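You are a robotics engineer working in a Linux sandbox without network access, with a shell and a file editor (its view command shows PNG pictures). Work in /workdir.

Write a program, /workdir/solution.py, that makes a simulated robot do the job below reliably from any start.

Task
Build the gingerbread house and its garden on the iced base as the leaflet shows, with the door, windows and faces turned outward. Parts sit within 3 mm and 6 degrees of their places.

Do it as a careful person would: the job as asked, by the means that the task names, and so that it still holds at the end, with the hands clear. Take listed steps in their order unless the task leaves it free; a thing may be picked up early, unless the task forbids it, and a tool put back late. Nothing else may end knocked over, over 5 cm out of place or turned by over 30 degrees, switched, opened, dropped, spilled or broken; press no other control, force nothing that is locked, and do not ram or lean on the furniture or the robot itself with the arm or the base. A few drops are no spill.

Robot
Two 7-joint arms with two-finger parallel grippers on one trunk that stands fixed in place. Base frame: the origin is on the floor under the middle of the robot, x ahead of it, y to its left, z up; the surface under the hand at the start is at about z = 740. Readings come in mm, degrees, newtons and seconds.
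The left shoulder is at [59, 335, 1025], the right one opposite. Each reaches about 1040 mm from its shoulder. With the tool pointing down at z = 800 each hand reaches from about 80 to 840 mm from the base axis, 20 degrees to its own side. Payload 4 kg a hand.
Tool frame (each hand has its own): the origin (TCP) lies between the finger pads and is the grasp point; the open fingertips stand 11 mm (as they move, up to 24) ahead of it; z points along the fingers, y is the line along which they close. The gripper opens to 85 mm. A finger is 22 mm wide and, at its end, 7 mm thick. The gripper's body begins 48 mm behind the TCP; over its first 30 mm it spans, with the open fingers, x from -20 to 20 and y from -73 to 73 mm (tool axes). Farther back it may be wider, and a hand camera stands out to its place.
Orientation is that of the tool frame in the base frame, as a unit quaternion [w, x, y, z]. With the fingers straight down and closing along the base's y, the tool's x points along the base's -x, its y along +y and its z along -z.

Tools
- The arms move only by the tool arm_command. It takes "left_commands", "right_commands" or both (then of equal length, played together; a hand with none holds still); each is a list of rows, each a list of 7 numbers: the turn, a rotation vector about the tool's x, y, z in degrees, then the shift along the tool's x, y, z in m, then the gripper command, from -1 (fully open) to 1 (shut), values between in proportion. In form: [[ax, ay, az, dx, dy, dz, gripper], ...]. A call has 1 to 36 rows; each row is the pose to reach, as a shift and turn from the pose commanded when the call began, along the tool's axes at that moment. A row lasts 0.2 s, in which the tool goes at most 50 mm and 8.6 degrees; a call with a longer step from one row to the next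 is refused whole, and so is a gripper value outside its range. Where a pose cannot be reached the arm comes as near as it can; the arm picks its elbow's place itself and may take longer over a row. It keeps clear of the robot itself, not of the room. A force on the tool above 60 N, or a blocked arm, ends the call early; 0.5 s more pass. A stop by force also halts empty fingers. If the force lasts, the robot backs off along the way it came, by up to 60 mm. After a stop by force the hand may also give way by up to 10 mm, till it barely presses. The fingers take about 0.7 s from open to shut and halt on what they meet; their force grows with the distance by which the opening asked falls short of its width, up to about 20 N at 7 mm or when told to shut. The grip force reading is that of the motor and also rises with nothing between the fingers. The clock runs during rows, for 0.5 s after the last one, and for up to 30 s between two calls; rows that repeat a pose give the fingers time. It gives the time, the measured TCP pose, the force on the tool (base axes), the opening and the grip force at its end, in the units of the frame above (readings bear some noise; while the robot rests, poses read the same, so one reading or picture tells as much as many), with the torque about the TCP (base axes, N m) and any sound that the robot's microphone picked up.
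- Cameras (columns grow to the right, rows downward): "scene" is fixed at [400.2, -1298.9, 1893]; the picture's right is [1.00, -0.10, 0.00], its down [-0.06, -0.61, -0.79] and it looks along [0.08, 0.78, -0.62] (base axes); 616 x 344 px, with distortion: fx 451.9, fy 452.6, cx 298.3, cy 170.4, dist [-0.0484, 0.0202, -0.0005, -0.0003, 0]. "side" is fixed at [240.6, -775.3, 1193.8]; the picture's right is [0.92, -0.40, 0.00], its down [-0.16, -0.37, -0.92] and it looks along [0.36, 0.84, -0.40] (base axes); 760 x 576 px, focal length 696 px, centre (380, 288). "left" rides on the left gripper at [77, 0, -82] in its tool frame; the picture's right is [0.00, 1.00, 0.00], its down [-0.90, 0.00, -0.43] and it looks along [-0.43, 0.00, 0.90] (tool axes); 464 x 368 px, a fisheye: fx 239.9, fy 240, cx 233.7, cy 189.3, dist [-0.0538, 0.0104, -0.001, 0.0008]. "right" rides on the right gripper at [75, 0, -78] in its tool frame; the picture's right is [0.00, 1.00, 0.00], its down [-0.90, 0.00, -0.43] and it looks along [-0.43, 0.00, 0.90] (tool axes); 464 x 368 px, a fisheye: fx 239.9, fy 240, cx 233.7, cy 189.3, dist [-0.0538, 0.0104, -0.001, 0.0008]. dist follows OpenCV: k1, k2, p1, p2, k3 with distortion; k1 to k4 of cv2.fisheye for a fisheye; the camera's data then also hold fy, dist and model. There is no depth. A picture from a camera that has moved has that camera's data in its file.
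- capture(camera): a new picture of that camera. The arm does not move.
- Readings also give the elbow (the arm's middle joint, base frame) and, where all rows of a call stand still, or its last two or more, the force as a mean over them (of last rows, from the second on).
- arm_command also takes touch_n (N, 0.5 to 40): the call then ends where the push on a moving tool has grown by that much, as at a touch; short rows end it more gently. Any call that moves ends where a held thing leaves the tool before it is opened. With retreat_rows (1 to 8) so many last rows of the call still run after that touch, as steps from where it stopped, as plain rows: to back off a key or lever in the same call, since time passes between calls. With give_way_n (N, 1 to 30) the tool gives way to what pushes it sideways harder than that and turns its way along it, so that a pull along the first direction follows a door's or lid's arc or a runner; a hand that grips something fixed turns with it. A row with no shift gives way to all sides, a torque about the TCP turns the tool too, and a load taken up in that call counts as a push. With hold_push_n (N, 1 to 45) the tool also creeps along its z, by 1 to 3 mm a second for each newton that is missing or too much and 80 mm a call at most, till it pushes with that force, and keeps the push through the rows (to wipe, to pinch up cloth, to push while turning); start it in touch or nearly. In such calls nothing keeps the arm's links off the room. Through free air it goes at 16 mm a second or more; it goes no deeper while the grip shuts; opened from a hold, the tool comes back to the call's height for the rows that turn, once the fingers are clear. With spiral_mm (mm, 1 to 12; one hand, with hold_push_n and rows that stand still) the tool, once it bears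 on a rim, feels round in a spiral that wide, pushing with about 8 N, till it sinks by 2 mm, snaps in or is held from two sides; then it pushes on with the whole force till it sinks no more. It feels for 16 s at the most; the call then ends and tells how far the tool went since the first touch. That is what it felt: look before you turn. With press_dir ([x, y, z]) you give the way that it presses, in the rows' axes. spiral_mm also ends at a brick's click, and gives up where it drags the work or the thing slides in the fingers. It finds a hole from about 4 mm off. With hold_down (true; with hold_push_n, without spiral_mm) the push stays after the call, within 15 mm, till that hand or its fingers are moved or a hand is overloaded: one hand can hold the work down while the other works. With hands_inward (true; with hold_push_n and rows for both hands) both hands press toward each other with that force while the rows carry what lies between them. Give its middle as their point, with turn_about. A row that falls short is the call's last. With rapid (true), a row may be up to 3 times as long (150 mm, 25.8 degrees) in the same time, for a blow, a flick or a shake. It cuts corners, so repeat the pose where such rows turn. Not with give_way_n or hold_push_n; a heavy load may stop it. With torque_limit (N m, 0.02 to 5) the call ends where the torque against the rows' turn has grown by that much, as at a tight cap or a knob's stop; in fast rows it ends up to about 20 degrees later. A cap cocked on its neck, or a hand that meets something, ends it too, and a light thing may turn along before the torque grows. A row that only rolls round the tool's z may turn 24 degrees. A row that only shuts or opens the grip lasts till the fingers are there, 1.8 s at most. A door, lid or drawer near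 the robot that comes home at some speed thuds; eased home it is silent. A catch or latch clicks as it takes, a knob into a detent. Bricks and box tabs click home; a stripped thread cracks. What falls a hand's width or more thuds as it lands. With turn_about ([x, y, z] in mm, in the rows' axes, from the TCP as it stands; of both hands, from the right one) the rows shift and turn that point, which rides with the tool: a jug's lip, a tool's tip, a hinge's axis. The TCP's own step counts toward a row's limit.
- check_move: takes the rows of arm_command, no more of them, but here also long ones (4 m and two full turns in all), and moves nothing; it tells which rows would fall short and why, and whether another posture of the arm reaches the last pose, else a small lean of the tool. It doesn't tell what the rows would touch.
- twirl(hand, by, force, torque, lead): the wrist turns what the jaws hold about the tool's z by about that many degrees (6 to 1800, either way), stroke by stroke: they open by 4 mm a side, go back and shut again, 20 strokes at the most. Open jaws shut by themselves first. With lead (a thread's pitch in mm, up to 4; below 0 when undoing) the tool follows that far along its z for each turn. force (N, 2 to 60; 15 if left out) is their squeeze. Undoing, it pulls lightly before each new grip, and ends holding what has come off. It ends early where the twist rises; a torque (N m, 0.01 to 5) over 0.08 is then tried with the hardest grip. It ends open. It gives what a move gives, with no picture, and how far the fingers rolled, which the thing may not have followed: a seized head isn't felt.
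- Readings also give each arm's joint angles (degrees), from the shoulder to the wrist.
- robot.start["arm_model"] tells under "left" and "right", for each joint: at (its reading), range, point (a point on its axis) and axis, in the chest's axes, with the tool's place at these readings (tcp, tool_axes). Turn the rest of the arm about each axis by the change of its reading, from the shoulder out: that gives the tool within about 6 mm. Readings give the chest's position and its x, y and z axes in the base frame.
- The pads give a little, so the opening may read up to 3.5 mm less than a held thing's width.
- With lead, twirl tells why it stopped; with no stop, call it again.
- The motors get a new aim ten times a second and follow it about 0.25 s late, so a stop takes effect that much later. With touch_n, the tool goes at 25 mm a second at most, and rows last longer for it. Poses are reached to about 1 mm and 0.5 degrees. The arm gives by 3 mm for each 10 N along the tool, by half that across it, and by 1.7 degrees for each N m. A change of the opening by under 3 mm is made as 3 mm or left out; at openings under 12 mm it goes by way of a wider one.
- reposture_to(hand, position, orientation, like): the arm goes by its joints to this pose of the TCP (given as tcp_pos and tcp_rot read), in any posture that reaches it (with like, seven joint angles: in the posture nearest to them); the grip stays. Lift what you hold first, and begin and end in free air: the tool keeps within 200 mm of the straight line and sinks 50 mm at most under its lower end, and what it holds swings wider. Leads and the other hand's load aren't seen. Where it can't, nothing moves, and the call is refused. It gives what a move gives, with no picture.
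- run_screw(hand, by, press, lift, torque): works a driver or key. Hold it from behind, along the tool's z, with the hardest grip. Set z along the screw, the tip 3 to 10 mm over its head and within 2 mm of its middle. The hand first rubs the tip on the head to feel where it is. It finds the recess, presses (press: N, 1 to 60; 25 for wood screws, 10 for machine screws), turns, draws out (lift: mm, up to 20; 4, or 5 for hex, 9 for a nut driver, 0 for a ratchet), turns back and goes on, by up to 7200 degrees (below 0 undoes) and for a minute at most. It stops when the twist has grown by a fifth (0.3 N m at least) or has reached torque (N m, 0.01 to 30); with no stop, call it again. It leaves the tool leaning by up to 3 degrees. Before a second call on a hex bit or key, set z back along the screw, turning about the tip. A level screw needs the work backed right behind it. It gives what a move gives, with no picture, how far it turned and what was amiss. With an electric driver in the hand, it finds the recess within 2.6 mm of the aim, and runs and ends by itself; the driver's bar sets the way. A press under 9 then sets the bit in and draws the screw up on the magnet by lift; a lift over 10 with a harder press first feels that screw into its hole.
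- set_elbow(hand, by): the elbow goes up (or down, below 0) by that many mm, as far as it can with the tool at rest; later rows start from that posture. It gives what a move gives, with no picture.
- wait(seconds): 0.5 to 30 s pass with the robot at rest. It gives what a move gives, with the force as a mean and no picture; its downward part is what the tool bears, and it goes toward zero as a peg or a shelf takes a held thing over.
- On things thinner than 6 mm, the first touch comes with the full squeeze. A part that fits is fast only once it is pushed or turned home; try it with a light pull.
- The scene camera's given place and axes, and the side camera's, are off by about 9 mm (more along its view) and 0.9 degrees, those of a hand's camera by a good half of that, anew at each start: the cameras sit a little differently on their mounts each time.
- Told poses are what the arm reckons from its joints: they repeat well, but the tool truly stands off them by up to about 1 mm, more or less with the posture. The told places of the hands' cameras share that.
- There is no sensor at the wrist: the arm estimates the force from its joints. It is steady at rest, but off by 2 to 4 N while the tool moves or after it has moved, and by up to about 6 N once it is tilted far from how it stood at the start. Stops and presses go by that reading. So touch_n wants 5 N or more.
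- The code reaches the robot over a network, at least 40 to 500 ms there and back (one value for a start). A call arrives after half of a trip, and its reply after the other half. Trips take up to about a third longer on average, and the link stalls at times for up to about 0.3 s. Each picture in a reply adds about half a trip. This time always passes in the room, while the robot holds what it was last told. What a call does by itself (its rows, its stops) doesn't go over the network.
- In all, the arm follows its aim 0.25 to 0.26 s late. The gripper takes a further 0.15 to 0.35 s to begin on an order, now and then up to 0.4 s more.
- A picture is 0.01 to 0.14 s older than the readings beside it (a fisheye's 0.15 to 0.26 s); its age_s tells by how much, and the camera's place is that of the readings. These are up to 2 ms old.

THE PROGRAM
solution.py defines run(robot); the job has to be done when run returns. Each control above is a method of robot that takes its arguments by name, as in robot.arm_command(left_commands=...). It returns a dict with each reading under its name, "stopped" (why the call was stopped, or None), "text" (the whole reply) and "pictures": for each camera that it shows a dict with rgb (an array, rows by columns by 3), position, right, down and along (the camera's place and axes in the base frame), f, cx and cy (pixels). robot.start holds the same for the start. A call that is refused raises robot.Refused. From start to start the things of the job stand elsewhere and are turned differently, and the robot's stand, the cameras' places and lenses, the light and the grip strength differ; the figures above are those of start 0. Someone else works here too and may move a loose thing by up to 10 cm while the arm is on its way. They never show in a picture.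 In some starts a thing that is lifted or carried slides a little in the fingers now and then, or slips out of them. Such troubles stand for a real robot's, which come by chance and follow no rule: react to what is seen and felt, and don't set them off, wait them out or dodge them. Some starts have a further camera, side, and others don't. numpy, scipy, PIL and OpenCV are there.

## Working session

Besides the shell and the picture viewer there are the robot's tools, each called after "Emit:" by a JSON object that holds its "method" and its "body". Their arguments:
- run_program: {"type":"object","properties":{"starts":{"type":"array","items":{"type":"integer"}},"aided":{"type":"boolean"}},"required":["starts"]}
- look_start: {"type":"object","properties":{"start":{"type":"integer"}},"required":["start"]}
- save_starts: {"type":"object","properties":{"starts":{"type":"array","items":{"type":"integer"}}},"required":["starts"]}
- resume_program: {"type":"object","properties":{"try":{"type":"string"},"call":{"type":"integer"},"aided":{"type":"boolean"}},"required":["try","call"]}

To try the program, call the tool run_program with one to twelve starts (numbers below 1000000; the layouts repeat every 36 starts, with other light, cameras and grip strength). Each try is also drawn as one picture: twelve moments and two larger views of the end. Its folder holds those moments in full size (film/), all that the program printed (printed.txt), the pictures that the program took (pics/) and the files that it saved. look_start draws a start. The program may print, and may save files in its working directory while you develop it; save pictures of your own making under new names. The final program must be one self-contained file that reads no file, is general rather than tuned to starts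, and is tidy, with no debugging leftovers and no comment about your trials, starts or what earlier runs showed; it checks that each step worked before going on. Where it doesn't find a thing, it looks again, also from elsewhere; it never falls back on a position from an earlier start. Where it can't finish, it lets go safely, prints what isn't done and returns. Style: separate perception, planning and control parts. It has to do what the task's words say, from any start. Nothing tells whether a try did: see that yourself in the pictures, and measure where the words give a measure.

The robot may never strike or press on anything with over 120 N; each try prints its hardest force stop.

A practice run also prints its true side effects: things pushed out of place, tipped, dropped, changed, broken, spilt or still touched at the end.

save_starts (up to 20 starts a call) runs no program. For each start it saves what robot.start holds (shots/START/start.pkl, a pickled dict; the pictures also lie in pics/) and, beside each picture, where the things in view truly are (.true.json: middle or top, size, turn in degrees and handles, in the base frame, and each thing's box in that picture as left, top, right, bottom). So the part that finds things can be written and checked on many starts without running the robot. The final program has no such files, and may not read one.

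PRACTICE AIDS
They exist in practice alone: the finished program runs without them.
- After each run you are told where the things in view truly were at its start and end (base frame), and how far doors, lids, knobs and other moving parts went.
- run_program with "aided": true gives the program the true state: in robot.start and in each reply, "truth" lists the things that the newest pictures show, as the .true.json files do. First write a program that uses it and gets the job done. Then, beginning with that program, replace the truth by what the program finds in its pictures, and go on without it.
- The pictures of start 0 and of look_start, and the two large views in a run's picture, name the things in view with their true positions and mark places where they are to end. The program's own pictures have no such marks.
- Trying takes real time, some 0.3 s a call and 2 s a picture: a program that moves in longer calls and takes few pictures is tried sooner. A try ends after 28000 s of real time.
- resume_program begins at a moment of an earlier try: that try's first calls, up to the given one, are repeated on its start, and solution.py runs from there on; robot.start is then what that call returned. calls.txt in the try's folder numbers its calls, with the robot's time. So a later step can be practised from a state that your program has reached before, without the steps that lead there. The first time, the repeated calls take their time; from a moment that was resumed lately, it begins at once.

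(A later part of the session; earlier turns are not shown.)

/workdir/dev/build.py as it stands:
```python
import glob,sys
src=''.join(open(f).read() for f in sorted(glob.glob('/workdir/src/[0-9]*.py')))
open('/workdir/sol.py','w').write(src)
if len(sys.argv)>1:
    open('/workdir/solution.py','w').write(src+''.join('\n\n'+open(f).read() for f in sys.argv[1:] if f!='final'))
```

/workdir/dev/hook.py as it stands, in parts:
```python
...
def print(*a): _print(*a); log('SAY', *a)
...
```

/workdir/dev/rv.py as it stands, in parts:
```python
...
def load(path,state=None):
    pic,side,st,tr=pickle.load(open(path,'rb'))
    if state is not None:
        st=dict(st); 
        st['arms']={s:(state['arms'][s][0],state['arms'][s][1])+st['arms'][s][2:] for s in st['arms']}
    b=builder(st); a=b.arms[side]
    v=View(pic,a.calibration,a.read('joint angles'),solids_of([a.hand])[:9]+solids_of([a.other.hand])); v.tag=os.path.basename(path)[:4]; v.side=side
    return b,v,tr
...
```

```bash
cd /workdir && cat src/5_control.py src/6_job.py
```

```text
# =====================================================================================
# Control
# =====================================================================================

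TOUCH = 7.0     # N


class Setback(Trouble):
    """A step did not work, but may at another try."""


class Dropped(Setback):
    """A part has left the fingers."""


class Arm:
    """One arm with its gripper and camera. Poses are true ones, that is, corrected by the calibration."""

    def __init__(self, robot, side, readings):
        self.robot, self.side, self.readings = robot, side, readings
        self.sign = 1 if side == "left" else -1
        chest = make_pose(np.transpose(readings["chest axes"]), readings["chest position"])
        self.calibration = Calibration(readings["arm_model"][side], chest)
        self.aim, self.asked, self.load, self.other = self.told, 85.0, None, None

    def read(self, name):
        return self.readings["%s_%s" % (self.side, name)]

    @property
    def told(self):
        return make_pose(Rotation.from_quat(np.roll(self.read("tcp_rot"), -1)).as_matrix(), self.read("tcp_pos"))

    @property
    def pose(self):
        return self.calibration.bend(self.calibration.joint_axes(self.read("joint angles"))) @ self.told

    @property
    def opening(self):
        return self.read("gripper_width")

    @property
    def hand(self):
        return Thing("hand", hand_model(round(self.opening)), self.pose)

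    @property
    def twist(self):
        angle = twist(self.side, self.told)
        return angle + 360 * round((self.sign * self.read("joint angles")[6] - angle) / 360)

    def send(self, steps, **options):
        """One call with these steps from the pose last commanded. Gives why it was stopped, if it was."""
        rows = [[*map(float, step[3:]), *map(float, step[:3] / 1000), 1 - 2 * self.asked / 85] for step in steps]
        try:
            self.readings.update(self.robot.arm_command(**{self.side + "_commands": rows}, **options))
        except self.robot.Refused as refusal:
            raise Setback("a move was refused: %s" % refusal) from None
        stopped = self.readings["stopped"]
        self.aim = self.told if stopped else self.aim @ from_step(steps[-1])
        if self.load and self.read("finger_force") < (1.0 if "left the tool" in (stopped or "") else 0.4):
            raise Dropped("the %s slipped out of the hand" % self.unload(None).name)
        return stopped

    def unload(self, support):
        part, self.load = self.load, None
        part.put(part.pose, support)
        return part

    def follow(self, poses, stride=42.0, **options):
        """Moves through poses, by at most 'stride' in a row. Gives why it was stopped, if it was."""
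        back = self.told @ inverse(self.pose)
        path = even_steps([self.aim] + [back @ pose for pose in poses], stride, 7.8)
        path.append(path[-1])
        while path:
            steps = (to_step(inverse(self.aim) @ pose) for pose in path[:36])
            steps = list(itertools.takewhile(lambda step: norm(step[3:]) < 165, steps))
            path = path[len(steps):]
            if self.send(steps, **options):
                return self.readings["stopped"]
        # The commanded pose is not told; it is tracked, and drawn toward the measured one.
        miss = to_step(inverse(self.aim) @ self.told)
        self.aim = self.aim @ from_step(miss * (1.0 if norm(miss) > 4 else 0.3))
        return None

    def shift(self, shifts, stride, **options):
        """Moves by shifts from where the tool is. It is not turned, so it keeps its direction exactly."""
        start = make_pose((self.pose @ inverse(self.told) @ self.aim)[:3, :3], self.pose[:3, 3])
        return self.follow([shifted(start, shift) for shift in shifts], stride, **options)

    def travel(self, pose, scene, opening=None):
        """Goes to a pose on a way that clears the things of the scene."""
        self.asked = self.asked if opening is None else opening
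        for _ in range(2):
            cloud = np.r_[scene.cloud(without=[self.load]), apply(self.other.pose, self.other.hand.model.cloud)]
            way = route(self.side, self.pose, self.twist, pose, (self.opening, self.asked), self.load, cloud)
            stopped = self.follow(way, 28.0 if self.load else 42.0)
            if stopped:
                raise Setback("the %s arm was stopped: %s" % (self.side, stopped))
            if max(gap(self.pose, pose)) < 3:
                return
        raise Setback("the %s arm falls short" % self.side)

    def press(self, force):
        """Creeps along the fingers until they bear with a force, and keeps it until the next move."""
        self.send([np.zeros(6)] * 12, hold_push_n=force, hold_down=True)
        self.aim = self.told

    def grip(self, opening):
        self.asked = opening
        self.send([np.zeros(6)] * 2)

    def grasp(self, hold):
        """Closes the fingers gently; where they stop short, again from wide open. Tells whether they hold something."""
        for attempt in range(5):
            self.grip(hold.squeezed - 0.07 * attempt)
            if self.read("finger_force") > 1.7 and self.opening > hold.width - 4:
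                return True
            self.grip(hold.wide)
        return False

    def look(self):
        picture = self.robot.capture(camera=self.side)["pictures"][self.side]
        fingers = solids_of([self.hand])[:len(finger_boxes(0))]
        return View(picture, self.calibration, self.read("joint angles"), fingers + solids_of([self.other.hand]))


# =====================================================================================
# The job
# =====================================================================================

NOWHERE = frame(x=-5000)
NUDGES = [(0, 0), (0, 0), (1.8, 0), (-1.8, 0), (0, 1.4), (0, -1.4)]
CALIBRATION_VIEWS = [(160, 130), (70, 65), (130, 0), (70, -65), (110, -130)]
LOOKOUTS = [(500, 210), (680, 100), (420, 400), (680, 380), (380, 60)]


def persist(action, tries):
    """Does an action, and again after each setback."""
    for _ in range(tries):
        try:
            return action()
        except Setback as setback:
            reason = str(setback)
            print("Setback: %s." % reason)
    raise Trouble(reason)


class Builder:
    def __init__(self, robot):
        readings = dict(robot.start)
        self.arms = {side: Arm(robot, side, readings) for side in SHOULDERS}
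        self.arms["left"].other, self.arms["right"].other = self.arms["right"], self.arms["left"]
        self.scene, self.steps, self.filled = Scene(), leaflet_steps(), {}
        self.origin = None, None    # where the part in the hand came from
        self.misplaced = None       # a part and its place, while it is being set again
        self.base = self.scene.add(Thing("base", BASE, NOWHERE))
        for name, contents in RACK_CONTENTS.items():
            rack = self.scene.add(Thing(name, RACK, NOWHERE))
            for entry in contents:
                self.scene.add(Thing(*entry, rack))
        for name, model in (("first roof", ROOF), ("second roof", ROOF), ("leaflet", LEAFLET)):
            self.scene.add(Thing(name, model, NOWHERE))
        self.stick = self.scene.add(Thing("peppermint stick", STICK, NOWHERE))

    # ---- Looking

    def use(self, side):
        """Gives one arm, with the other out of its way."""
        self.park(self.arms[side].other)
        return self.arms[side]

    def park(self, arm):
        spot = np.array([380.0, 620.0 * arm.sign, 1090.0])
        if norm(arm.pose[:3, 3] - spot) > 30:
            arm.travel(tool_pose(arm.side, spot, -UP, np.clip(arm.twist, -140, 140)), self.scene)

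    def look_at(self, side, target, distance, twist_angle=None, tilt=(0.0, 0.0, 0.0)):
        arm = self.use(side)
        twist_angle = np.clip(arm.twist, -140, 140) if twist_angle is None else twist_angle
        arm.travel(gaze(side, target, distance, twist_angle, tilt), self.scene, None if arm.load else 85.0)
        return arm.look()

    def look_around(self, near):
        """Pictures of the whole table, one by one, beginning near a point."""
        spots = [np.array([x, y * sign, TABLE_Z]) for x, y in LOOKOUTS for sign in (1, -1)]
        for spot in sorted(spots, key=lambda spot: norm(spot - near)):
            yield self.look_at("left" if spot[1] > 0 else "right", spot, 260)

    def search(self, thing):
        """Finds a thing that lies on the table."""
        if thing is not self.stick and thing.model not in FOOTPRINTS:
            raise Trouble("the %s has fallen over" % thing.name)
        for view in self.look_around(thing.pose[:3, 3]):
            if self.spot_stick([view]) if thing is self.stick else locate(self.scene, [view], thing):
                return
        raise Trouble("the %s was not found" % thing.name)

    def spot_stick(self, views):
        pose = (find_stick_end if lies_on_stick(self.base) else find_stick)(self.scene, views)
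        if pose is not None:
            same_way = lies_on_stick(self.base) or pose[:3, 0] @ self.stick.pose[:3, 0] > 0
            self.stick.put(pose if same_way else along_line(pose[:3, 3], -pose[:3, 0]), None)
        return pose is not None

    def raise_hands(self):
        for arm in sorted(self.arms.values(), key=lambda arm: arm.sign * arm.pose[1, 3]):
            arm.travel(tool_pose(arm.side, np.array([500.0, 210.0 * arm.sign, 1160.0]), -UP, 145.0 * arm.sign), self.scene)

    def survey(self):
        """Finds all things from high above, then works out the errors of arms and cameras at the base."""
        self.raise_hands()
        overviews = [arm.look() for arm in self.arms.values()]
        things = [thing for thing in self.scene if thing.model in FOOTPRINTS]
        for thing in [thing for thing in things if not locate(self.scene, overviews, thing)]:
            self.search(thing)
        views = [self.look_at(side, self.base.pose[:3, 3], distance, angle * self.arms[side].sign, 0.25 * direction(90 + 144 * k))
                 for side in ("right", "left") for k, (distance, angle) in enumerate(CALIBRATION_VIEWS)]
        before = [(arm.calibration, arm.calibration.values) for arm in self.arms.values()]
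        calibrate(views + overviews, self.scene, False)
        if min(calibrate(views + overviews, self.scene, not lies_on_stick(self.base))[:len(views)]) < 0.5:
            for calibration, values in before:
                calibration.values = values
            raise Setback("the base could not be measured")
        for thing in things[1:]:
            locate(self.scene, overviews, thing)
            thing.put(on_table(thing.model, thing.pose), None)
        self.stick.put(NOWHERE, None)
        self.spot_stick(views + overviews)

    def anchor_base(self):
        """Measures the base anew after it has moved."""
        self.search(self.base)
        side = min(self.arms, key=lambda side: self.arms[side].load is not None)
        views = [self.look_at(side, self.base.pose[:3, 3], 190, angle) for angle in (-70, 70)]
        if not confirm(self.scene, views, self.base):
            raise Setback("the base does not keep still")

    def sight(self, view, part):
        """Refits a part that is to be picked up. Tells whether it was seen."""
        if part is self.stick:
            return self.spot_stick([view])
        support = part.parent or part
        if support is not self.base and not confirm(self.scene, [view], support):
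            return False
        if part.parent:
            fit = self.scene.fit([view], part, IN_HOLE if part.model is CANE else IN_SLOT, (12, 6, 3, 2))
            part.correct(fit.change)
            return fit.score > 0.3
        return True

    # ---- Handling

    def pick(self, pick):
        """Takes hold of a part."""
        arm, part, hold = self.use(pick.side), pick.part, pick.hold
        tip = np.array([0.0, 0.0, fingertip(hold.wide)])

        def above(rise):
            tool = pick.tool(pick.lean, rise)
            return within_reach(arm.side, tool, apply(tool, tip))

        expected = part.pose
        arm.travel(above(55), self.scene, pick.opening(pick.lean))
        if not self.sight(arm.look(), part):
            self.search(part.parent or part)
            raise Setback("the %s was not in its place" % part.name)
        if max(gap(expected, part.pose)) > 12:
            raise Setback("the %s has moved" % part.name)
        if pick.opening(pick.lean) > arm.asked + 3:
            arm.grip(pick.opening(pick.lean))
        arm.follow([above(40)], 15)
        if arm.follow([above(rise) for rise in (25, 15, 0)], 3.5, touch_n=TOUCH):
            arm.follow([above(rise) for rise in (15, 25, 55)], 10)
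            raise Setback("the hand touched something at the %s" % part.name)
        if arm.asked > hold.wide + 3:
            arm.grip(hold.wide)
        if not arm.grasp(hold):
            arm.follow([above(rise) for rise in (15, 25, 55)], 10)
            raise Setback("the hand missed the %s" % part.name)
        error = to_step(inverse(arm.pose) @ pick.tool(pick.lean)) * (1, 0, 1, 0, 1, 0)
        self.origin = part.parent, part.local
        part.parent, part.local, arm.load = arm, from_step(error) @ inverse(hold.tool), part

    def seat(self, plan, support):
        """Where the held part is let go."""
        goal = (support.pose if support else np.eye(4)) @ plan.goal
        guides = [(self.scene[name].pose, self.base.pose @ pose) for name, pose in map(self.filled.get, plan.place.guides)]
        return guided(goal, plan.pick.part.model, guides) @ plan.place.release

    def watch(self, plan, support):
        """Measures the held part and what it goes into, with the hand's own camera. False if the base is not there."""
        arm, part = self.arms[plan.pick.side], plan.pick.part
        view = arm.look()
        if support is self.base and not register(self.scene, view):
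            return False
        for name in plan.place.guides:
            self.sight(view, self.scene[self.filled[name][0]])
        if plan.pick.hold.by_faces:
            part.correct(self.scene.fit([view], part, SIDEWAYS, (6, 3, 2), arm.pose @ frame(z=12)).change)
            measure_edge_on(self.scene, view, part, arm.pose, SLIPS)
        else:
            measure_in_hand(self.scene, view, part, arm.pose)
        if part.model is CANE and support is self.base:
            measure_stem(self.scene, view, part)
        return True

    def line_up(self, plan, support):
        """Holds the part over its place and measures both, again if they were far from where they were thought to be."""
        arm, part = self.arms[plan.pick.side], plan.pick.part
        for _ in range(4):
            hover = self.seat(plan, support) @ plan.hover
            if max(gap(part.pose, hover)) > 12:
                self.use(arm.side).travel(hover @ inverse(part.local), self.scene)
            else:
                arm.follow([hover @ inverse(part.local)], 5)
            if not self.watch(plan, support):
                self.anchor_base()
            elif gap(part.pose, self.seat(plan, support) @ plan.hover)[0] < 4:
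                return

    def went_in(self, plan, goal):
        """Tells whether the held part is well into its place. One that missed has slid up between the fingers."""
        arm, part, seen = self.arms[plan.pick.side], plan.pick.part, True
        if plan.pick.hold.by_faces:
            measure_edge_on(self.scene, arm.look(), part, arm.pose, RISES)
        elif part.model is not STICK:
            seen = measure(self.scene, arm.look(), part, UPWARD)
        return (inverse(goal) @ part.pose)[2, 3] < (0.6 if seen else 0.25) * min(plan.place.depth, TAB_DEPTH)

    def put(self, plan, support):
        """Brings the held part to its place and lets go once it is in."""
        arm, part, place = self.arms[plan.pick.side], plan.pick.part, plan.place
        for nudge in NUDGES:
            self.line_up(plan, support)
            goal, held = self.seat(plan, support) @ frame(*nudge), part.local
            arm.follow([goal @ plan.over(place.depth + rise) @ inverse(held) for rise in (HOVER, 3)], 5)
            way = [(goal @ plan.over(rise) - part.pose)[:3, 3] for rise in (place.entry + 1, 0)]
            arm.shift(way, 2.5, touch_n=TOUCH)
            stop = (inverse(goal) @ part.pose)[2, 3]
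            if self.went_in(plan, goal):
                return self.let_go(plan.pick, support)
            part.local = held @ frame(z=np.clip(max(place.entry, TAB_DEPTH) + 2 - stop, 0, (inverse(held) @ part.local)[2, 3]))
            arm.shift([goal[:3, 2] * (place.depth + HOVER - (inverse(goal) @ part.pose)[2, 3])], 5)
        raise Setback("the %s does not go in" % part.name)

    def let_go(self, pick, support):
        arm = self.arms[pick.side]
        away = arm.unload(support).pose[:3, :3] @ pick.hold.way_out
        arm.grip(pick.hold.loose)
        back = shifted(arm.pose, away * 50)
        arm.follow([shifted(arm.pose, away * 25), within_reach(arm.side, back, back[:3, 3])], 10)

    def spin(self, cane, angle):
        """Turns a cane in its hole."""
        pick, rack = spinning_pick(self.scene, cane, angle), cane.parent
        self.pick(pick)
        self.arms[pick.side].follow([spun(cane.pose, part) @ inverse(cane.local) for part in np.linspace(0, angle, 13)[1:]], 5)
        self.let_go(pick, rack)

    def carry(self, plan, support):
        """Takes a part to a place, or back to where it was if that fails."""
        arm, part = self.arms[plan.pick.side], plan.pick.part
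        try:
            if plan.pick.spin:
                self.spin(part, plan.pick.spin)
                plan.pick.spin = 0
            self.pick(plan.pick)
            arm.shift([part.pose[:3, 2] * (TAB_DEPTH + 3)], 6)
            self.put(plan, support)
        except Dropped:
            self.search(part)
            raise
        except Trouble:
            origin, local = self.origin
            with contextlib.suppress(Trouble):
                if arm.load:
                    self.put(Plan(plan.pick, Place("old place", part.model, [local]), local), origin)
            if arm.load:
                self.set_down(arm)
                raise Trouble("the %s had to be laid aside" % part.name) from None
            raise

    def set_down(self, arm):
        """Lowers a part that can go nowhere onto a free spot of the table, or else onto what lies under it."""
        def drop():
            return UP * (TABLE_Z - apply(arm.load.pose, arm.load.model.cloud)[:, 2].min())

        with contextlib.suppress(Trouble):
            across = (parking_places(self.scene, np.zeros(3))[0].poses[0] - arm.load.pose)[:3, 3] * (1, 1, 0)
            arm.travel(shifted(arm.pose, across + drop() + UP * 25), self.scene)
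        with contextlib.suppress(Trouble):
            if arm.load:
                arm.shift([drop()], 3.5, touch_n=TOUCH)
                arm.unload(None)
            arm.grip(arm.opening + 12)
            arm.shift([UP * 40], 8)

    def check(self, plan):
        """Tells whether a part that was let go sits in its place; None if it cannot be seen."""
        arm, part = self.arms[plan.pick.side], plan.pick.part
        part.put(self.seat(plan, self.base) @ inverse(plan.place.release), self.base)
        verdict, goal = None, plan.goal @ frame(*part.model.middle)
        for pose in itertools.islice(viewpoints(self.scene, arm.side, arm.twist, part), 3):
            arm.travel(pose, self.scene, 85.0)
            view = arm.look()
            if register(self.scene, view) and measure(self.scene, view, part, ROD_LET_GO.get(part.model, LET_GO)):
                error = to_step(inverse(goal) @ part.local @ frame(*part.model.middle))
                verdict = bool(np.less((norm(error[:2]), norm(error[3:])), plan.place.slack).all() and -4 < error[2] < 2.5)
                if verdict:
                    break
        return verdict

    def slide_base(self, push):
        """Pushes the base over the table and measures it anew."""
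        if push is None:
            raise Trouble("the base cannot be moved")
        arm, line, before = self.use(push.side), unit(push.shift), self.base.pose
        above = shifted(push.tool, UP * 40)
        arm.travel(within_reach(arm.side, above, above[:3, 3]), self.scene, 85.0)
        if register(self.scene, arm.look()) and max(gap(before, self.base.pose)) < 3:
            if not arm.follow([shifted(push.tool, UP * 20), push.tool], 4, touch_n=TOUCH):
                arm.shift([push.shift + line * Push.GAP], 5, touch_n=2 * TOUCH)
                self.base.put(shifted(before, arm.pose[:3, 3] - push.tool[:3, 3] - line * Push.GAP), None)
            arm.shift([-line * 5, UP * 25 - line * 5], 6)
        persist(self.anchor_base if self.filled else self.survey, 3)

    def draw_out(self, pick, shift, pin):
        """Draws the stick from under the base, which the other hand holds down."""
        arm = self.arms[pick.side]
        self.pick(pick)
        try:
            arm.other.travel(shifted(pin, UP * 30), self.scene, 85.0)
            arm.other.follow([shifted(pin, UP * 5)], 5)
            arm.other.press(10.0)
            arm.shift([shift], 6)
        finally:
            if arm.load:
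                arm.unload(None)
            arm.grip(pick.hold.loose)
            for each in (arm, arm.other):
                each.shift([UP * 40], 8)

    # ---- The steps

    def level_base(self):
        """Gets the stick from under the base, if it lies there."""
        for count in range(10):
            if not lies_on_stick(self.base):
                return
            if in_work_area(self.stick.pose[:3, 3]) and (way := drawing_out(self.scene)):
                try:
                    self.draw_out(*way)
                finally:
                    persist(self.survey, 3)
            else:
                self.slide_base(baring_push(self.scene, count))
        raise Trouble("the stick cannot be got from under the base")

    def make_room(self):
        """Moves the stick out of the way, and the base to where all its places are within reach."""
        for _ in range(5):
            if not in_work_area(self.stick.pose[:3, 3]):
                self.search(self.stick)
            push = reaching_push(self.scene, self.steps, [self.stick])
            shift = push.shift if push else np.zeros(3)
            if min(stick_margins(self.scene, shift)) < STICK_ROOM:
                if plan := parking_plan(self.scene, shift, picks_for(self.scene, self.stick)):
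                    self.carry(plan, None)
                elif stick_margins(self.scene, shift)[2] < 30:
                    push = freeing_push(self.scene)
            if push is None:
                return
            self.slide_base(push)

    def best_plan(self, parts, places):
        plans = step_plans(self.scene, parts, places, self.base.pose)
        return pair_up(plans, self.base.pose)[0][1] or pair_up(plans, self.base.pose, 1.035)[0][1]

    def fill_next(self):
        """Fills one of the places of the first step that is not done."""
        places, used = self.open_steps()[0], [name for name, _ in self.filled.values()]
        parts = [thing for thing in self.scene if thing.model is places[0].model and thing.name not in used]
        plan = self.best_plan(*self.misplaced or (parts, places))
        if plan is None:
            if push := reaching_push(self.scene, self.open_steps()):
                self.slide_base(push)
            raise Setback("the %s is out of reach" % places[0].name)
        self.carry(plan, self.base)
        verdict, pair = self.check(plan), ([plan.pick.part], [plan.place])
        if verdict is False and not self.misplaced and self.best_plan(*pair):
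            self.misplaced = pair
            raise Setback("the %s does not sit in its place" % plan.place.name)
        if verdict is None and plan.pick.part.model not in ROD_LET_GO:
            raise Trouble("the %s is not seen in its place" % plan.place.name)
        if not verdict:
            print("The %s could not be confirmed in its place." % plan.place.name)
        self.filled[plan.place.name], self.misplaced = (plan.pick.part.name, plan.goal), None

    def open_steps(self):
        steps = ([place for place in places if place.name not in self.filled] for places in self.steps)
        return [places for places in steps if places]

    def build(self):
        try:
            persist(self.survey, 3)
            persist(self.level_base, 6)
            persist(self.make_room, 5)
            while self.open_steps():
                persist(self.fill_next, 6)
        except Trouble as trouble:
            missing = [place.name for places in self.open_steps() for place in places]
            print("Stopped: %s. Not done: %s." % (trouble, ", ".join(missing)))
        with contextlib.suppress(Trouble):
            self.raise_hands()


def run(robot):
    Builder(robot).build()
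```

```bash
cd /workdir && ls; ls dev; ls shots | tr '\n' ' '; cat dev/hook.py dev/m_all.py dev/res.sh dev/ed.py; cat dev/mock.py | head -80
```

```text
dev
log.txt
mont.py
pics
runs
shots
sol.py
solution.py
src
src_bak_ctx5
src_bak_ctx6
src_bak_ctx7
src_bak_ctx8
src_bak_ctx9
src_old1
src_old2
start0
tab.py
v
ba.py
ba2.py
body.txt
build.py
cal3.pkl
crop.py
e1.py
e2.py
e3.py
e4.py
e5.py
e6.py
e7.py
e8.py
ed.py
ed10.py
ed11.py
ed12.py
ed13.py
ed14.py
ed15.py
ed22.py
ed23.py
ed5.py
ed6.py
ed7.py
ed8.py
ed9.py
feas.py
hook.py
lay.py
leaf.py
lg.sh
lib0.py
m_all.py
m_cal.py
m_res.py
m_servo.py
m_x.py
mock.py
mock_extra.py
outl.py
plan.py
res.sh
rv.py
show.py
sm.sh
t1.py
t10.py
t11.py
t12.py
t13.py
t14.py
t15.py
t16.py
t17.py
t18.py
t19.py
t2.py
t3.py
t30.py
t31.py
t32.py
t33.py
t34.py
t35.py
t36.py
t37.py
t38.py
t4.py
t40.py
t41.py
t42.py
t43.py
t44.py
t45.py
t46.py
t47.py
t48.py
t49.py
t5.py
t50.py
t51.py
t52.py
t53.py
t54.py
t55.py
t56.py
t57.py
t58.py
t6.py
t7.py
t8.py
t9.py
tp.py
truth.py
vw.py
0 1 10 11 12 13 14 15 16 17 18 19 2 20 21 22 23 24 25 26 27 28 29 3 30 31 32 33 34 35 4 5 6 7 8 9 import pickle, sys, traceback, time, os
np.set_printoptions(precision=2, suppress=True, linewidth=200)
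_log = open('log.txt', 'a')
def log(*a): _log.write(' '.join(map(str, a)) + '\n'); _log.flush()
class _Robot:
    def __init__(s, r, n=0): s.r = r; s.start = r.start; s.Refused = r.Refused; s.n = n; s.truth = {}; s.npic = 0; s.t = r.start.get('time_s', 0)
    def __getattr__(s, name):
        f = getattr(s.r, name)
        def call(**kw):
            s.n += 1
            rep = f(**kw)
            s.t = rep.get('time_s', s.t)
            if name == 'capture': s.pic = rep['pictures'][kw['camera']]; s.truth = rep.get('truth', [])
            txt = rep.get('text', '')
            snd = [l for l in txt.split('\n') if 'sound' in l.lower() or 'crash' in l or 'thud' in l]
            if rep.get('stopped') or snd: log('   !! call', s.n, name, rep.get('stopped'), snd)
            if rep.get('stopped'): log('      text:', txt[:700].replace('\n', ' | '))
            return rep
        return call
G = {}
def _state(b):
    return dict(things={t.name: (t.local.copy(), getattr(t.parent, 'name', None) or getattr(t.parent, 'side', None)) for t in b.scene},
                arms={s: (a.calibration.values.copy(), a.calibration.table_colour, a.aim, a.asked, a.load and a.load.name) for s, a in b.arms.items()},
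                filled=dict(b.filled), readings={k: v for k, v in b.arms['left'].readings.items() if k not in ('pictures', 'truth')}, n=G['r'].n)
def _restore(b, st):
    for n, (l, p) in st['things'].items():
        b.scene[n].local = l; b.scene[n].parent = b.arms.get(p) or b.scene.things.get(p)
    for s, (v, c, aim, asked, load) in st['arms'].items():
        a = b.arms[s]; a.calibration.values = v; a.calibration.table_colour = c; a.aim = aim; a.asked = asked; a.load = b.scene.things.get(load)
    b.filled = dict(st['filled'])
def _wrap(cls, name, before=None, after=None):
    f = getattr(cls, name) if isinstance(cls, type) else cls[name]
    def g(*a, **k):
        if before: before(*a, **k)
        r = f(*a, **k)
        if after: after(r, *a, **k)
        return r
    if isinstance(cls, type): setattr(cls, name, g)
    else: cls[name] = g
def _after_look(v, arm):
    r = G['r']; r.npic += 1; v.tag = 'v%03d' % r.n
    pickle.dump((r.pic, arm.side, _state(G['b']), r.truth), open(v.tag + '.pkl', 'wb'))
    log('  look', v.tag, arm.side, 't', r.t)
_wrap(Arm, 'look', after=_after_look)
def _after_fit(f, scene, views, thing, sigma, radii, about=None, start=None, members=None):
    if sys._getframe(2).f_code.co_name in ('measure', 'sight', 'confirm') or (members and sigma is STEADY):
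        log('    fit', thing.name, len(views), f.step, '%d/%d' % (f.hits, f.count))
_wrap(Scene, 'fit', after=_after_fit)
def _after_follow(r, arm, poses, stride=42.0, **o):
    e = to_step(inverse(poses[-1]) @ arm.pose)
    log('  move', G['r'].n, arm.side, poses[-1][:3, 3], 'err', e, 'F', arm.read('ft_force'), 'w', arm.opening, arm.read('finger_force'), 'j', np.round(arm.read('joint angles')).astype(int), 'tw %.0f' % arm.twist, 't', G['r'].t, r or '')
_wrap(Arm, 'follow', after=_after_follow)
_wrap(Arm, 'grip', after=lambda r, arm, w: log('  grip', G['r'].n, arm.side, w, arm.opening, arm.read('finger_force')))
_wrap(globals(), 'calibrate', after=lambda r, views, scene, level: log('  cal', level, np.array(r), scene['base'].pose[:3, 3], round(heading(scene['base'].pose), 2), round(slant(scene['base'].pose), 2), *['\n     %s' % a.calibration.values for a in G['b'].arms.values()]))
_wrap(globals(), 'locate', after=lambda r, scene, views, t: log('  locate', t.name, r, t.pose[:3, 3], round(heading(t.pose), 1)))
_wrap(globals(), 'find_stick', after=lambda r, scene, views: log('  stick', None if r is None else (r[:3, 3], round(heading(r), 1), round(slant(r), 1))))
def _true(part, pose=None):
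    tr = G['r'].truth; pose = part.pose if pose is None else pose
    if not tr: return ''
    B = [t for t in tr if 'iced' in t['name']]
    if B: G['bo'] = (np.array(B[0]['centre']) - apply(G['b'].base.pose, BASE.middle)) * (1, 1, 0)
    c = apply(pose, part.model.middle); t = min(tr, key=lambda t: norm(np.array(t['centre']) - c))
    return 'true %s %s dyaw %.1f tilt %s' % (t['name'][-8:], pose[:3, :3].T @ (np.array(t['centre']) - c - G.get('bo', 0)), (t['yaw'] - heading(pose) + 45) % 90 - 45, t['tilt'])
_wrap(globals(), 'measure', after=lambda r, scene, view, part, sigma, about=None: log('    measured', r, part.name, _true(part)))
_wrap(globals(), 'measure_edge_on', before=lambda scene, view, part, *a: G.update(p0=part.pose), after=lambda r, scene, view, part, *a: log('    slid', to_step(inverse(G['p0']) @ part.pose)[:3], _true(part)))
_wrap(globals(), "measure_stem", before=lambda scene, view, part: G.update(p0=part.pose), after=lambda r, scene, view, part: log("    stem", to_step(inverse(G["p0"]) @ part.pose), _true(part)))
def _before_pick(b, p):
    pickle.dump(_state(b), open('s%03d.pkl' % G['r'].n, 'wb'))
    log('PICK', p.part.name, p.side, 'call', G['r'].n, 'cost %.1f' % p.cost, 'lean', p.lean, 'hold', to_step(p.hold.tool @ FINGERS_DOWN), 'cpu %.0f' % time.process_time())
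_wrap(Builder, 'pick', before=_before_pick)
def _after_check(r, b, plan):
    part = plan.pick.part; goal = b.base.pose @ plan.goal
    log('  DONE', plan.place.name, 'est err', to_step(inverse(goal) @ part.pose), _true(part, goal))
_wrap(Builder, 'put', before=lambda b, plan, parent: (log('PUT', plan.place.name, 'call', G['r'].n)))
_wrap(Builder, 'check', after=_after_check)
def _mark(what):
    def f(b, *a):
        pickle.dump(_state(b), open('s%03d.pkl' % G['r'].n, 'wb')); log(what, 'call', G['r'].n, *[(x.side, x.shift.round()) for x in a if isinstance(x, Push)])
    return f
_wrap(Builder, 'slide_base', before=_mark('PUSH'))
_wrap(Builder, 'draw_out', before=_mark('DRAW'))
_wrap(globals(), 'find_stick_end', after=lambda r, scene, views: log('  stick end', None if r is None else (r[:3, 3], round(heading(r), 1))))
_print = print
def print(*a): _print(*a); log('SAY', *a)
def begin(robot, state=None):
    st = pickle.load(open(state, 'rb')) if state else None
    G['r'] = r = _Robot(robot, st['n'] if st else 0)
    if st: r.start = {**st['readings'], **robot.start}
    G['b'] = b = Builder(r)
    if st: _restore(b, st)
    return b
def run(robot):
    t0 = time.time()
    try: main(robot)
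    except Exception: log(traceback.format_exc()); _print(traceback.format_exc()[-150:])
    log('END sim', G['r'].t, 'pics', G['r'].npic, 'cpu %.0f' % time.process_time())
    pickle.dump(_state(G['b']), open('end.pkl', 'wb'))
def old_slots(b):
    b.base.local = b.base.local @ frame(1.4)
    for t in b.scene:
        if t.parent is b.base: t.local = frame(-1.4) @ t.local
    b.filled = {k: (n, frame(-1.4) @ g) for k, (n, g) in b.filled.items()}
    for rack, contents in RACK_CONTENTS.items():
        for n, m, p in contents:
            if m is CANE and b.scene[n].parent is b.scene[rack]: b.scene[n].local = p
def main(robot):
    begin(robot).build()
#!/bin/bash
# res.sh RUN CALL [python body]: builds a solution that resumes from a pickled state
d=$(ls -d /workdir/runs/$1* | head -1); f=$(printf "$d/s%03d.pkl" $2); ls $f || exit 1
cat > /workdir/dev/m_res.py <<E
def main(robot):
    b = begin(robot, '$f')
    ${3:-b.survey = lambda: None; b.build()}
E
cd /workdir && python dev/build.py dev/hook.py dev/m_res.py && python -c "import solution"
def sub(f,a,b):
    f='/workdir/src/'+{1:'1_geometry',2:'2_kit',3:'3_perception',4:'4_planning',5:'5_control',6:'6_job'}[f]+'.py'
    s=open(f).read(); assert s.count(a)==1,(f,a,s.count(a)); open(f,'w').write(s.replace(a,b))
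def between(f,a,b,new):
    p='/workdir/src/'+{1:'1_geometry',2:'2_kit',3:'3_perception',4:'4_planning',5:'5_control',6:'6_job'}[f]+'.py'
    s=open(p).read(); assert s.count(a)==1,(a,s.count(a)); i=s.index(a); j=s.index(b,i) if b else len(s)
    open(p,'w').write(s[:i]+new+s[j:])
"""offline dry run with perfect perception: python -m dev.mock LAYOUTS  (runs sol.py + hook in /tmp/mock)"""
import sys, os, time, pickle, types
from dev.plan import fullscene
import numpy as np
os.makedirs('/tmp/mock', exist_ok=True)
def dry(s):
    true = fullscene(s); st = pickle.load(open(f'/workdir/shots/{s}/start.pkl', 'rb'))
    d = '/tmp/mock/%d' % s; os.makedirs(d, exist_ok=True); os.chdir(d); open('log.txt', 'w').close()
    M = types.ModuleType('m'); g = M.__dict__
    exec(compile(open('/workdir/sol.py').read(), '/workdir/sol.py', 'exec'), g)
    notes = []
    def note(t):
        if t not in notes: notes.append(t)
    class Robot:
        class Refused(Exception): pass
        def __init__(r):
            r.start = {k: v for k, v in st.items() if k != 'pictures'}; r.rd = dict(r.start); r.t = 0; r.n = 0
            r.pose = {h: M.make_pose(M.Rotation.from_quat(np.roll(st[h + '_tcp_rot'], -1)).as_matrix(), st[h + '_tcp_pos']) for h in ('left', 'right')}
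        def arm_command(r, **kw):
            h = 'left' if 'left_commands' in kw else 'right'; rows = np.array(kw[h + '_commands']); assert 1 <= len(rows) <= 36
            prev0 = p0 = prev = r.pose[h]; sg = 1 if h == 'left' else -1; j = list(r.rd[h + '_joint angles']); b = g['G']['b']; arm = b.arms[h]; r.n += 1
            w = (1 - rows[-1, 6]) * 42.5; cloud = b.scene.cloud(without=[arm.load])
            for row in rows:
                p = p0 @ M.from_step(np.r_[row[3:6] * 1000, row[:3]]); dist, ang = M.gap(prev, p); prev = p
                if dist > 50 or ang > 8.6: raise r.Refused('step')
                reach, bend, tw = M.posture(h, p); j[6] = sg * (tw + 360 * round((sg * j[6] - tw) / 360))
                if reach > 734 or abs(j[6]) > 168 or bend > 118: note('LIMIT@%s' % r.what); os.environ.get('V') and print('LIMIT',r.what,[f.name for f in __import__('traceback').extract_stack()][-14:-2][-9:],p[:3,3].round(),round(reach),round(j[6]),round(bend))
                if dist > 8 and M.clearance(M.hand_boxes(w), p, cloud) < 0.3: note('HIT@%s' % r.what); os.environ.get('V') and print('HIT',r.what,[f.name for f in __import__('traceback').extract_stack()][-12:-2:1][-9:],'row',[i for i,x in enumerate(rows) if (x==row).all()][0],len(rows),p[:3,3].round(),prev0[:3,3].round(),w,[t.name for t in b.scene if M.clearance(M.hand_boxes(w),p,M.apply(t.pose,t.model.cloud))<.3])
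            r.pose[h] = prev; r.t += 0.2 * len(rows) + 0.7
            r.rd.update({h + '_tcp_pos': list(prev[:3, 3]), h + '_tcp_rot': list(np.roll(M.Rotation.from_matrix(prev[:3, :3]).as_quat(), 1)), h + '_joint angles': j,
                         h + '_gripper_width': w + (2 if 24 < w < 25 else 0), h + '_finger_force': 3.0, 'stopped': None, 'time_s': r.t, 'text': ''})
            return dict(r.rd)
    robot = Robot(); robot.what = 'survey'; pics = [0]
    def look(arm): pics[0] += 1
    names = {'roof0': 'first roof', 'roof1': 'second roof', 'stick': 'peppermint stick'}
    def survey(b):
        for t in true:
            if t.parent is None: b.scene[names.get(t.name, t.name)].local = t.pose
        if b.stick.pose[0, 3] > 0: b.stick.local = g['MOCK_STICK'](b) if 'MOCK_STICK' in g else b.stick.local
    M.Arm.look = look; M.Builder.survey = survey; M.Builder.sight = lambda b, v, p: True
    M.register = M.measure = M.confirm = M.locate = lambda *a, **k: True
    M.measure_stem = M.measure_edge_on = lambda *a, **k: None
    if os.path.exists('/workdir/dev/mock_extra.py'): exec(open('/workdir/dev/mock_extra.py').read(), dict(globals(), M=M, g=g, true=true, layout=s, note=note))
    exec(compile(open('/workdir/dev/hook.py').read().replace("_wrap(Arm, 'look', after=_after_look)", '').replace("pickle.dump(_state(b), open('s%03d.pkl' % G['r'].n, 'wb'))", 'pass'), 'hook', 'exec'), g)
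    g['_print'] = lambda *a: note(' '.join(map(str, a)))
    g['_wrap'](M.Builder, 'pick', before=lambda b, p: setattr(robot, 'what', p.part.name))
    g['main'] = lambda r: g['begin'](r).build()
    t0 = time.process_time(); M.run(robot)
    print('%2d' % s, 'filled', len(g['G']['b'].filled), 'calls', robot.n, 'pics', pics[0], 'cpu %.0f' % (time.process_time() - t0), notes, flush=True)
    os.chdir('/workdir')
if __name__ == '__main__':
    for s in sys.argv[1:]: dry(int(s))
```

```bash
cd /workdir && cat dev/plan.py dev/mock_extra.py dev/lay.py; for s in 0 4 12 17 20; do python - <<E
import json,glob
for f in sorted(glob.glob('shots/$s/pics/*.true.json'))[:4]:
    d=json.load(open(f))
    d = d if isinstance(d,list) else d.get('things',d)
    for t in d:
        if 'stick' in t['name'] or 'iced' in t['name']: print($s,f.split('/')[-1],{k:v for k,v in t.items() if k not in('box',)})
E
done | awk '!s[$1 $4 $5 $6]++' | cut -c1-330
```

```text
from dev.rv import *
def fullscene(s):
    """true scene with leaflet, tilted base from the start pictures"""
    p=f'/workdir/shots/{s}/scene.pkl'
    sc=truescene(s); T=truth(s)
    if not os.path.exists(p):
        st=pickle.load(open(f'shots/{s}/start.pkl','rb')); C=cals(st)
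        vs=[mkview(st['pictures'][h],st,h,C) for h in ('left','right')]
        L=sc.add(Thing('leaflet',LEAFLET,NOWHERE)); locate(sc,vs,L); B=sc['base'].pose
        if named(T,'base')[0]['tilt']:
            n=sum((sc.fit([v],sc['base'],(15,15,8,4,4,3),(14,8,5,3,2)).change@B)[:3,2] for v in vs); n=unit(n)
            t=named(T,'base')[0]; B=turned(shifted(B,(0,0,t['centre'][2]-748)),unit(np.cross(UP,n))*t['tilt'],B[:3,3])
        pickle.dump((L.pose,B),open(p,'wb'))
    Lp,B=pickle.load(open(p,'rb')); sc.add(Thing('leaflet',LEAFLET,Lp)); sc['base'].local=B
    st=named(T,'stick'); sc['stick'].local=frame(*st[0]['centre'],rz=st[0]['yaw']+90) if st else NOWHERE
    return sc
def planview(sc,title,extra=()):
    im=np.full((400,560,3),110,np.uint8); P=lambda p:(int(280-p[1]/2),int(400-(p[0]-150)/2))
    for t in sc:
        col={BASE:(255,255,255),RACK:(230,200,100),ROOF:(150,80,20),STICK:(255,0,0),LEAFLET:(180,180,255)}.get(t.model,(90,40,0))
        for p in apply(t.pose,t.model.cloud): cv2.circle(im,P(p),2,col,-1)
    B=sc['base'].pose
    for f in apply(B,SLOTS.features.vectors[:,0]): cv2.circle(im,P(f),1,(0,0,0),-1)
    if slant(B)>.5: cv2.arrowedLine(im,P(B[:3,3]),P(B[:3,3]+unit(B[:3,2]*(1,1,0))*120),(0,0,255),2)
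    for pts,c in extra: cv2.polylines(im,[np.array([P(p) for p in pts])],True,c,2)
    cv2.line(im,P((250,560)),P((250,-560)),(0,0,0),1); cv2.putText(im,title,(3,20),0,0.7,(255,255,0),2)
    return im
if __name__=='__main__':
    import sys
    ims=[]
    for s in map(int,sys.argv[1:]):
        sc=fullscene(s); ims.append(planview(sc,'%d t%.0f'%(s,slant(sc['base'].pose))))
    sv('a',grid(ims,3))
def _survey(b):
    names = {'roof0': 'first roof', 'roof1': 'second roof', 'stick': 'peppermint stick'}
    if not hasattr(b, 'seen'):
        b.seen = 1
        for t in true:
            if t.parent is None: b.scene[names.get(t.name, t.name)].local = t.pose
M.Builder.survey = _survey
M.Builder.anchor_base = lambda b: None
_sb = M.Builder.slide_base
def _slide(b, push):
    note('push %s %s tilt %.0f n%d' % (push.side, push.shift[:2].round(), M.slant(push.tool @ M.FINGERS_DOWN), len(b.filled)))
    on = M.margin(M.BASE, b.base.pose, b.stick.pose[None, :3, 3]) < 0 and b.stick.parent is None
    g['G']['r'].r.what = 'push'; _sb(b, push)
    if on: b.stick.local = M.shifted(b.stick.pose, push.shift)
M.Builder.slide_base = _slide
_pp = M.parking_places
def _park(*a): note('park'); return _pp(*a)
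M.parking_places = _park
M.Scene.fit = lambda *a, **k: M.Fit()
from dev.tp import *
for s in range(36):
    T=truth(s)
    b=named(T,'base')[0]; st=named(T,'stick'); ro=named(T,'roof')
    wr=rackpose(T,'wall rack'); gr=rackpose(T,'garden rack')
    f=lambda p:'(%4d,%4d,%4d)'%(p[0,3],p[1,3],heading(p))
    print('%2d'%s,'B(%3d,%4d,%3d y%4d t%d)'%(*b['centre'],b['yaw'],b['tilt']),'W',f(wr),'G',f(gr),'R',' '.join('(%d,%d,%d)'%(*r['centre'][:2],r['yaw']) for r in ro),'S',' '.join('(%d,%d,%d y%d t%d)'%(*r['centre'],r['yaw'],r['tilt']) for r in st))
0 000_left.true.json {'name': 'iced gingerbread base', 'centre': [510.0, 38.0, 755.0], 'size': [300.0, 220.0, 16.0], 'yaw': 178.0, 'tilt': 4, 'foot_top_z': [740.0, 770.0]}
4 000_left.true.json {'name': 'iced gingerbread base', 'centre': [507.0, 30.0, 754.0], 'size': [300.0, 220.0, 16.0], 'yaw': -178.0, 'tilt': 3, 'foot_top_z': [740.0, 768.0]}
4 000_left.true.json {'name': 'peppermint stick', 'centre': [481.0, 163.0, 745.0], 'size': [10.0, 150.0, 10.0], 'yaw': 153.0, 'tilt': 3, 'foot_top_z': [740.0, 750.0]}
12 000_left.true.json {'name': 'iced gingerbread base', 'centre': [554.0, 72.0, 756.0], 'size': [300.0, 220.0, 16.0], 'yaw': -99.0, 'tilt': 3, 'foot_top_z': [740.0, 773.0]}
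17 000_left.true.json {'name': 'iced gingerbread base', 'centre': [455.0, 25.0, 755.0], 'size': [300.0, 220.0, 16.0], 'yaw': 167.0, 'tilt': 4, 'foot_top_z': [740.0, 770.0]}
20 000_left.true.json {'name': 'iced gingerbread base', 'centre': [469.0, 29.0, 755.0], 'size': [300.0, 220.0, 16.0], 'yaw': -176.0, 'tilt': 2, 'foot_top_z': [740.0, 769.0]}
20 000_left.true.json {'name': 'peppermint stick', 'centre': [541.0, -44.0, 745.0], 'size': [10.0, 150.0, 10.0], 'yaw': -178.0, 'tilt': 1, 'foot_top_z': [740.0, 750.0]}
```

```bash
cd /workdir && python dev/build.py && python -m dev.plan 0 4 12 17 20 && for s in 72 84 89 92 76; do echo "== $s"; grep -E "^PUSH|^DRAW|stick end|cal False|SAY" runs/051_start$s/log.txt | awk '!(/cal False/ && (++n%2==1))' | cut -c1-170 | sed -E 's/cal False \[[^]]*\]/cal/' | head -32; done
```

```text
== 72
  cal [511.88  36.35 762.83] 177.43 3.72 
  stick end None
PUSH call 26 ('left', array([-76., -35.,   0.]))
  cal [435.75   3.3  762.36] 177.32 2.67 
  stick end None
PUSH call 60 ('left', array([ -5., -24.,   0.]))
  cal [428.3  -22.22 761.04] 175.44 2.88 
  stick end None
PUSH call 93 ('left', array([  5., -60.,   0.]))
  cal [427.01 -83.84 759.89] 174.59 2.46 
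  stick end (array([458.22,  25.85, 745.  ]), 172.2)
PUSH call 126 ('left', array([  2., -36.,   0.]))
  cal [ 426.64 -116.1   759.4 ] 174.35 2.53 
  stick end None
PUSH call 159 ('left', array([  1., -24.,   0.]))
  cal [ 427.94 -139.26  759.74] 174.07 2.54 
  stick end None
PUSH call 193
SAY Stopped: the base cannot be moved. Not done: door gable, window gable, right wall, left wall, right roof, left roof, gingerbread man, snowman, forked tree, peppermint
== 84
  cal [553.73  71.75 763.35] -98.73 2.83 
  stick end None
PUSH call 26 ('left', array([-118.,   59.,    0.]))
  cal [436.68 137.65 761.62] -101.72 2.08 
  stick end (array([546.73,  74.86, 745.  ]), 10.2)
DRAW call 59
  stick end (array([543.82,  74.21, 745.  ]), 10.5)
  cal [475.86 134.43 762.23] -90.13 3.17 
  stick end (array([627.19,  92.13, 745.  ]), 9.2)
DRAW call 101
  stick end (array([620.3 ,  91.24, 745.  ]), 9.2)
  cal [475.2  134.7  761.55] -90.31 3.08 
  stick end (array([625.68,  90.3 , 745.  ]), 7.8)
SAY Setback: the right arm falls short.
DRAW call 139
  stick end (array([620.1 ,  90.36, 745.  ]), 8.0)
  cal [475.6  134.71 760.95] -90.35 3.08 
  stick end (array([625.4 ,  89.21, 745.  ]), 6.9)
SAY Setback: the right arm falls short.
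DRAW call 177
  stick end (array([620.5 ,  89.18, 745.  ]), 7.1)
  cal [475.15 134.74 760.88] -90.15 3.02 
  stick end (array([624.1 ,  88.01, 745.  ]), 5.9)
SAY Setback: the right arm falls short.
DRAW call 215
  stick end (array([620.16,  87.53, 745.  ]), 6.2)
  cal [474.96 135.36 761.13] -90.22 3.05 
  stick end (array([625.29,  86.72, 745.  ]), 4.9)
SAY Setback: the right arm falls short.
DRAW call 253
  stick end (array([620.61,  86.71, 745.  ]), 4.9)
  cal [475.07 134.8  760.85] -90.19 3.06 
== 89
  cal [456.08  23.44 762.32] 166.84 3.49 
  stick end None
PUSH call 28 ('right', array([ 83., -70.,   0.]))
  cal [539.45 -41.81 761.35] 166.88 2.97 
  stick end (array([462.35,  78.55, 745.  ]), 153.3)
PUSH call 63 ('right', array([-93.,  22.,   0.]))
  cal [445.89 -21.61 760.76] 167.57 2.93 
  stick end (array([460.99,  81.07, 745.  ]), 154.4)
PUSH call 98 ('right', array([ 15., -58.,   0.]))
  cal [449.51 -74.36 759.29] 168.19 2.83 
  stick end (array([461.54,  37.61, 745.  ]), 161.9)
PUSH call 133 ('left', array([  5., -48.,   0.]))
PUSH call 167 ('left', array([12., -3.,  0.]))
  cal [ 453.61 -118.3   754.62] 167.88 0.19 
SAY Setback: the peppermint stick is out of reach.
SAY Setback: the peppermint stick is out of reach.
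SAY Setback: the peppermint stick is out of reach.
SAY Setback: the peppermint stick is out of reach.
SAY Setback: the peppermint stick is out of reach.
SAY Setback: the peppermint stick is out of reach.
SAY Stopped: the peppermint stick is out of reach. Not done: peppermint stick, right fence, left fence, pointed tree, right cane, left cane.
== 92
  cal [469.91  27.36 763.19] -175.92 2.63 
  stick end (array([547.43, -48.69, 745.  ]), -95.5)
DRAW call 26
  stick end (array([545.05, -48.39, 745.  ]), -93.5)
  cal [456.11  -5.14 760.46] 172.42 2.86 
  stick end (array([ 531.8 , -169.24,  745.  ]), -94.4)
DRAW call 67
  stick end (array([ 530.99, -167.58,  745.  ]), -93.8)
  cal [451.73 -11.41 761.28] 169.38 2.33 
  stick end (array([ 529.76, -213.73,  745.  ]), -95.2)
DRAW call 108
  stick end None
  stick end None
  stick end (array([ 530.75, -213.62,  745.  ]), -95.6)
  cal [449.09 -11.92 760.29] 169.24 2.37 
  stick end (array([ 526.54, -213.45,  745.  ]), -95.3)
SAY Setback: the peppermint stick was not in its place.
DRAW call 144
  stick end None
  stick end (array([ 525.41, -213.94,  745.  ]), -95.2)
  cal [449.92 -11.4  760.91] 169.32 2.38 
  stick end (array([ 528.57, -212.39,  745.  ]), -95.0)
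SAY Setback: the peppermint stick was not in its place.
DRAW call 178
  stick end None
  stick end (array([ 527.71, -213.26,  745.  ]), -95.1)
  cal [448.83 -11.16 761.88] 169.22 2.32 
  stick end (array([ 526.69, -212.8 ,  745.  ]), -95.4)
SAY Setback: the peppermint stick was not in its place.
DRAW call 212
  stick end None
  stick end (array([ 526.52, -213.76,  745.  ]), -95.4)
== 76
  cal [506.4   32.16 761.21] -178.23 3.11 
  stick end (array([480.99, 167.99, 745.  ]), 60.1)
DRAW call 29
  stick end (array([480.7 , 166.57, 745.  ]), 61.0)
```

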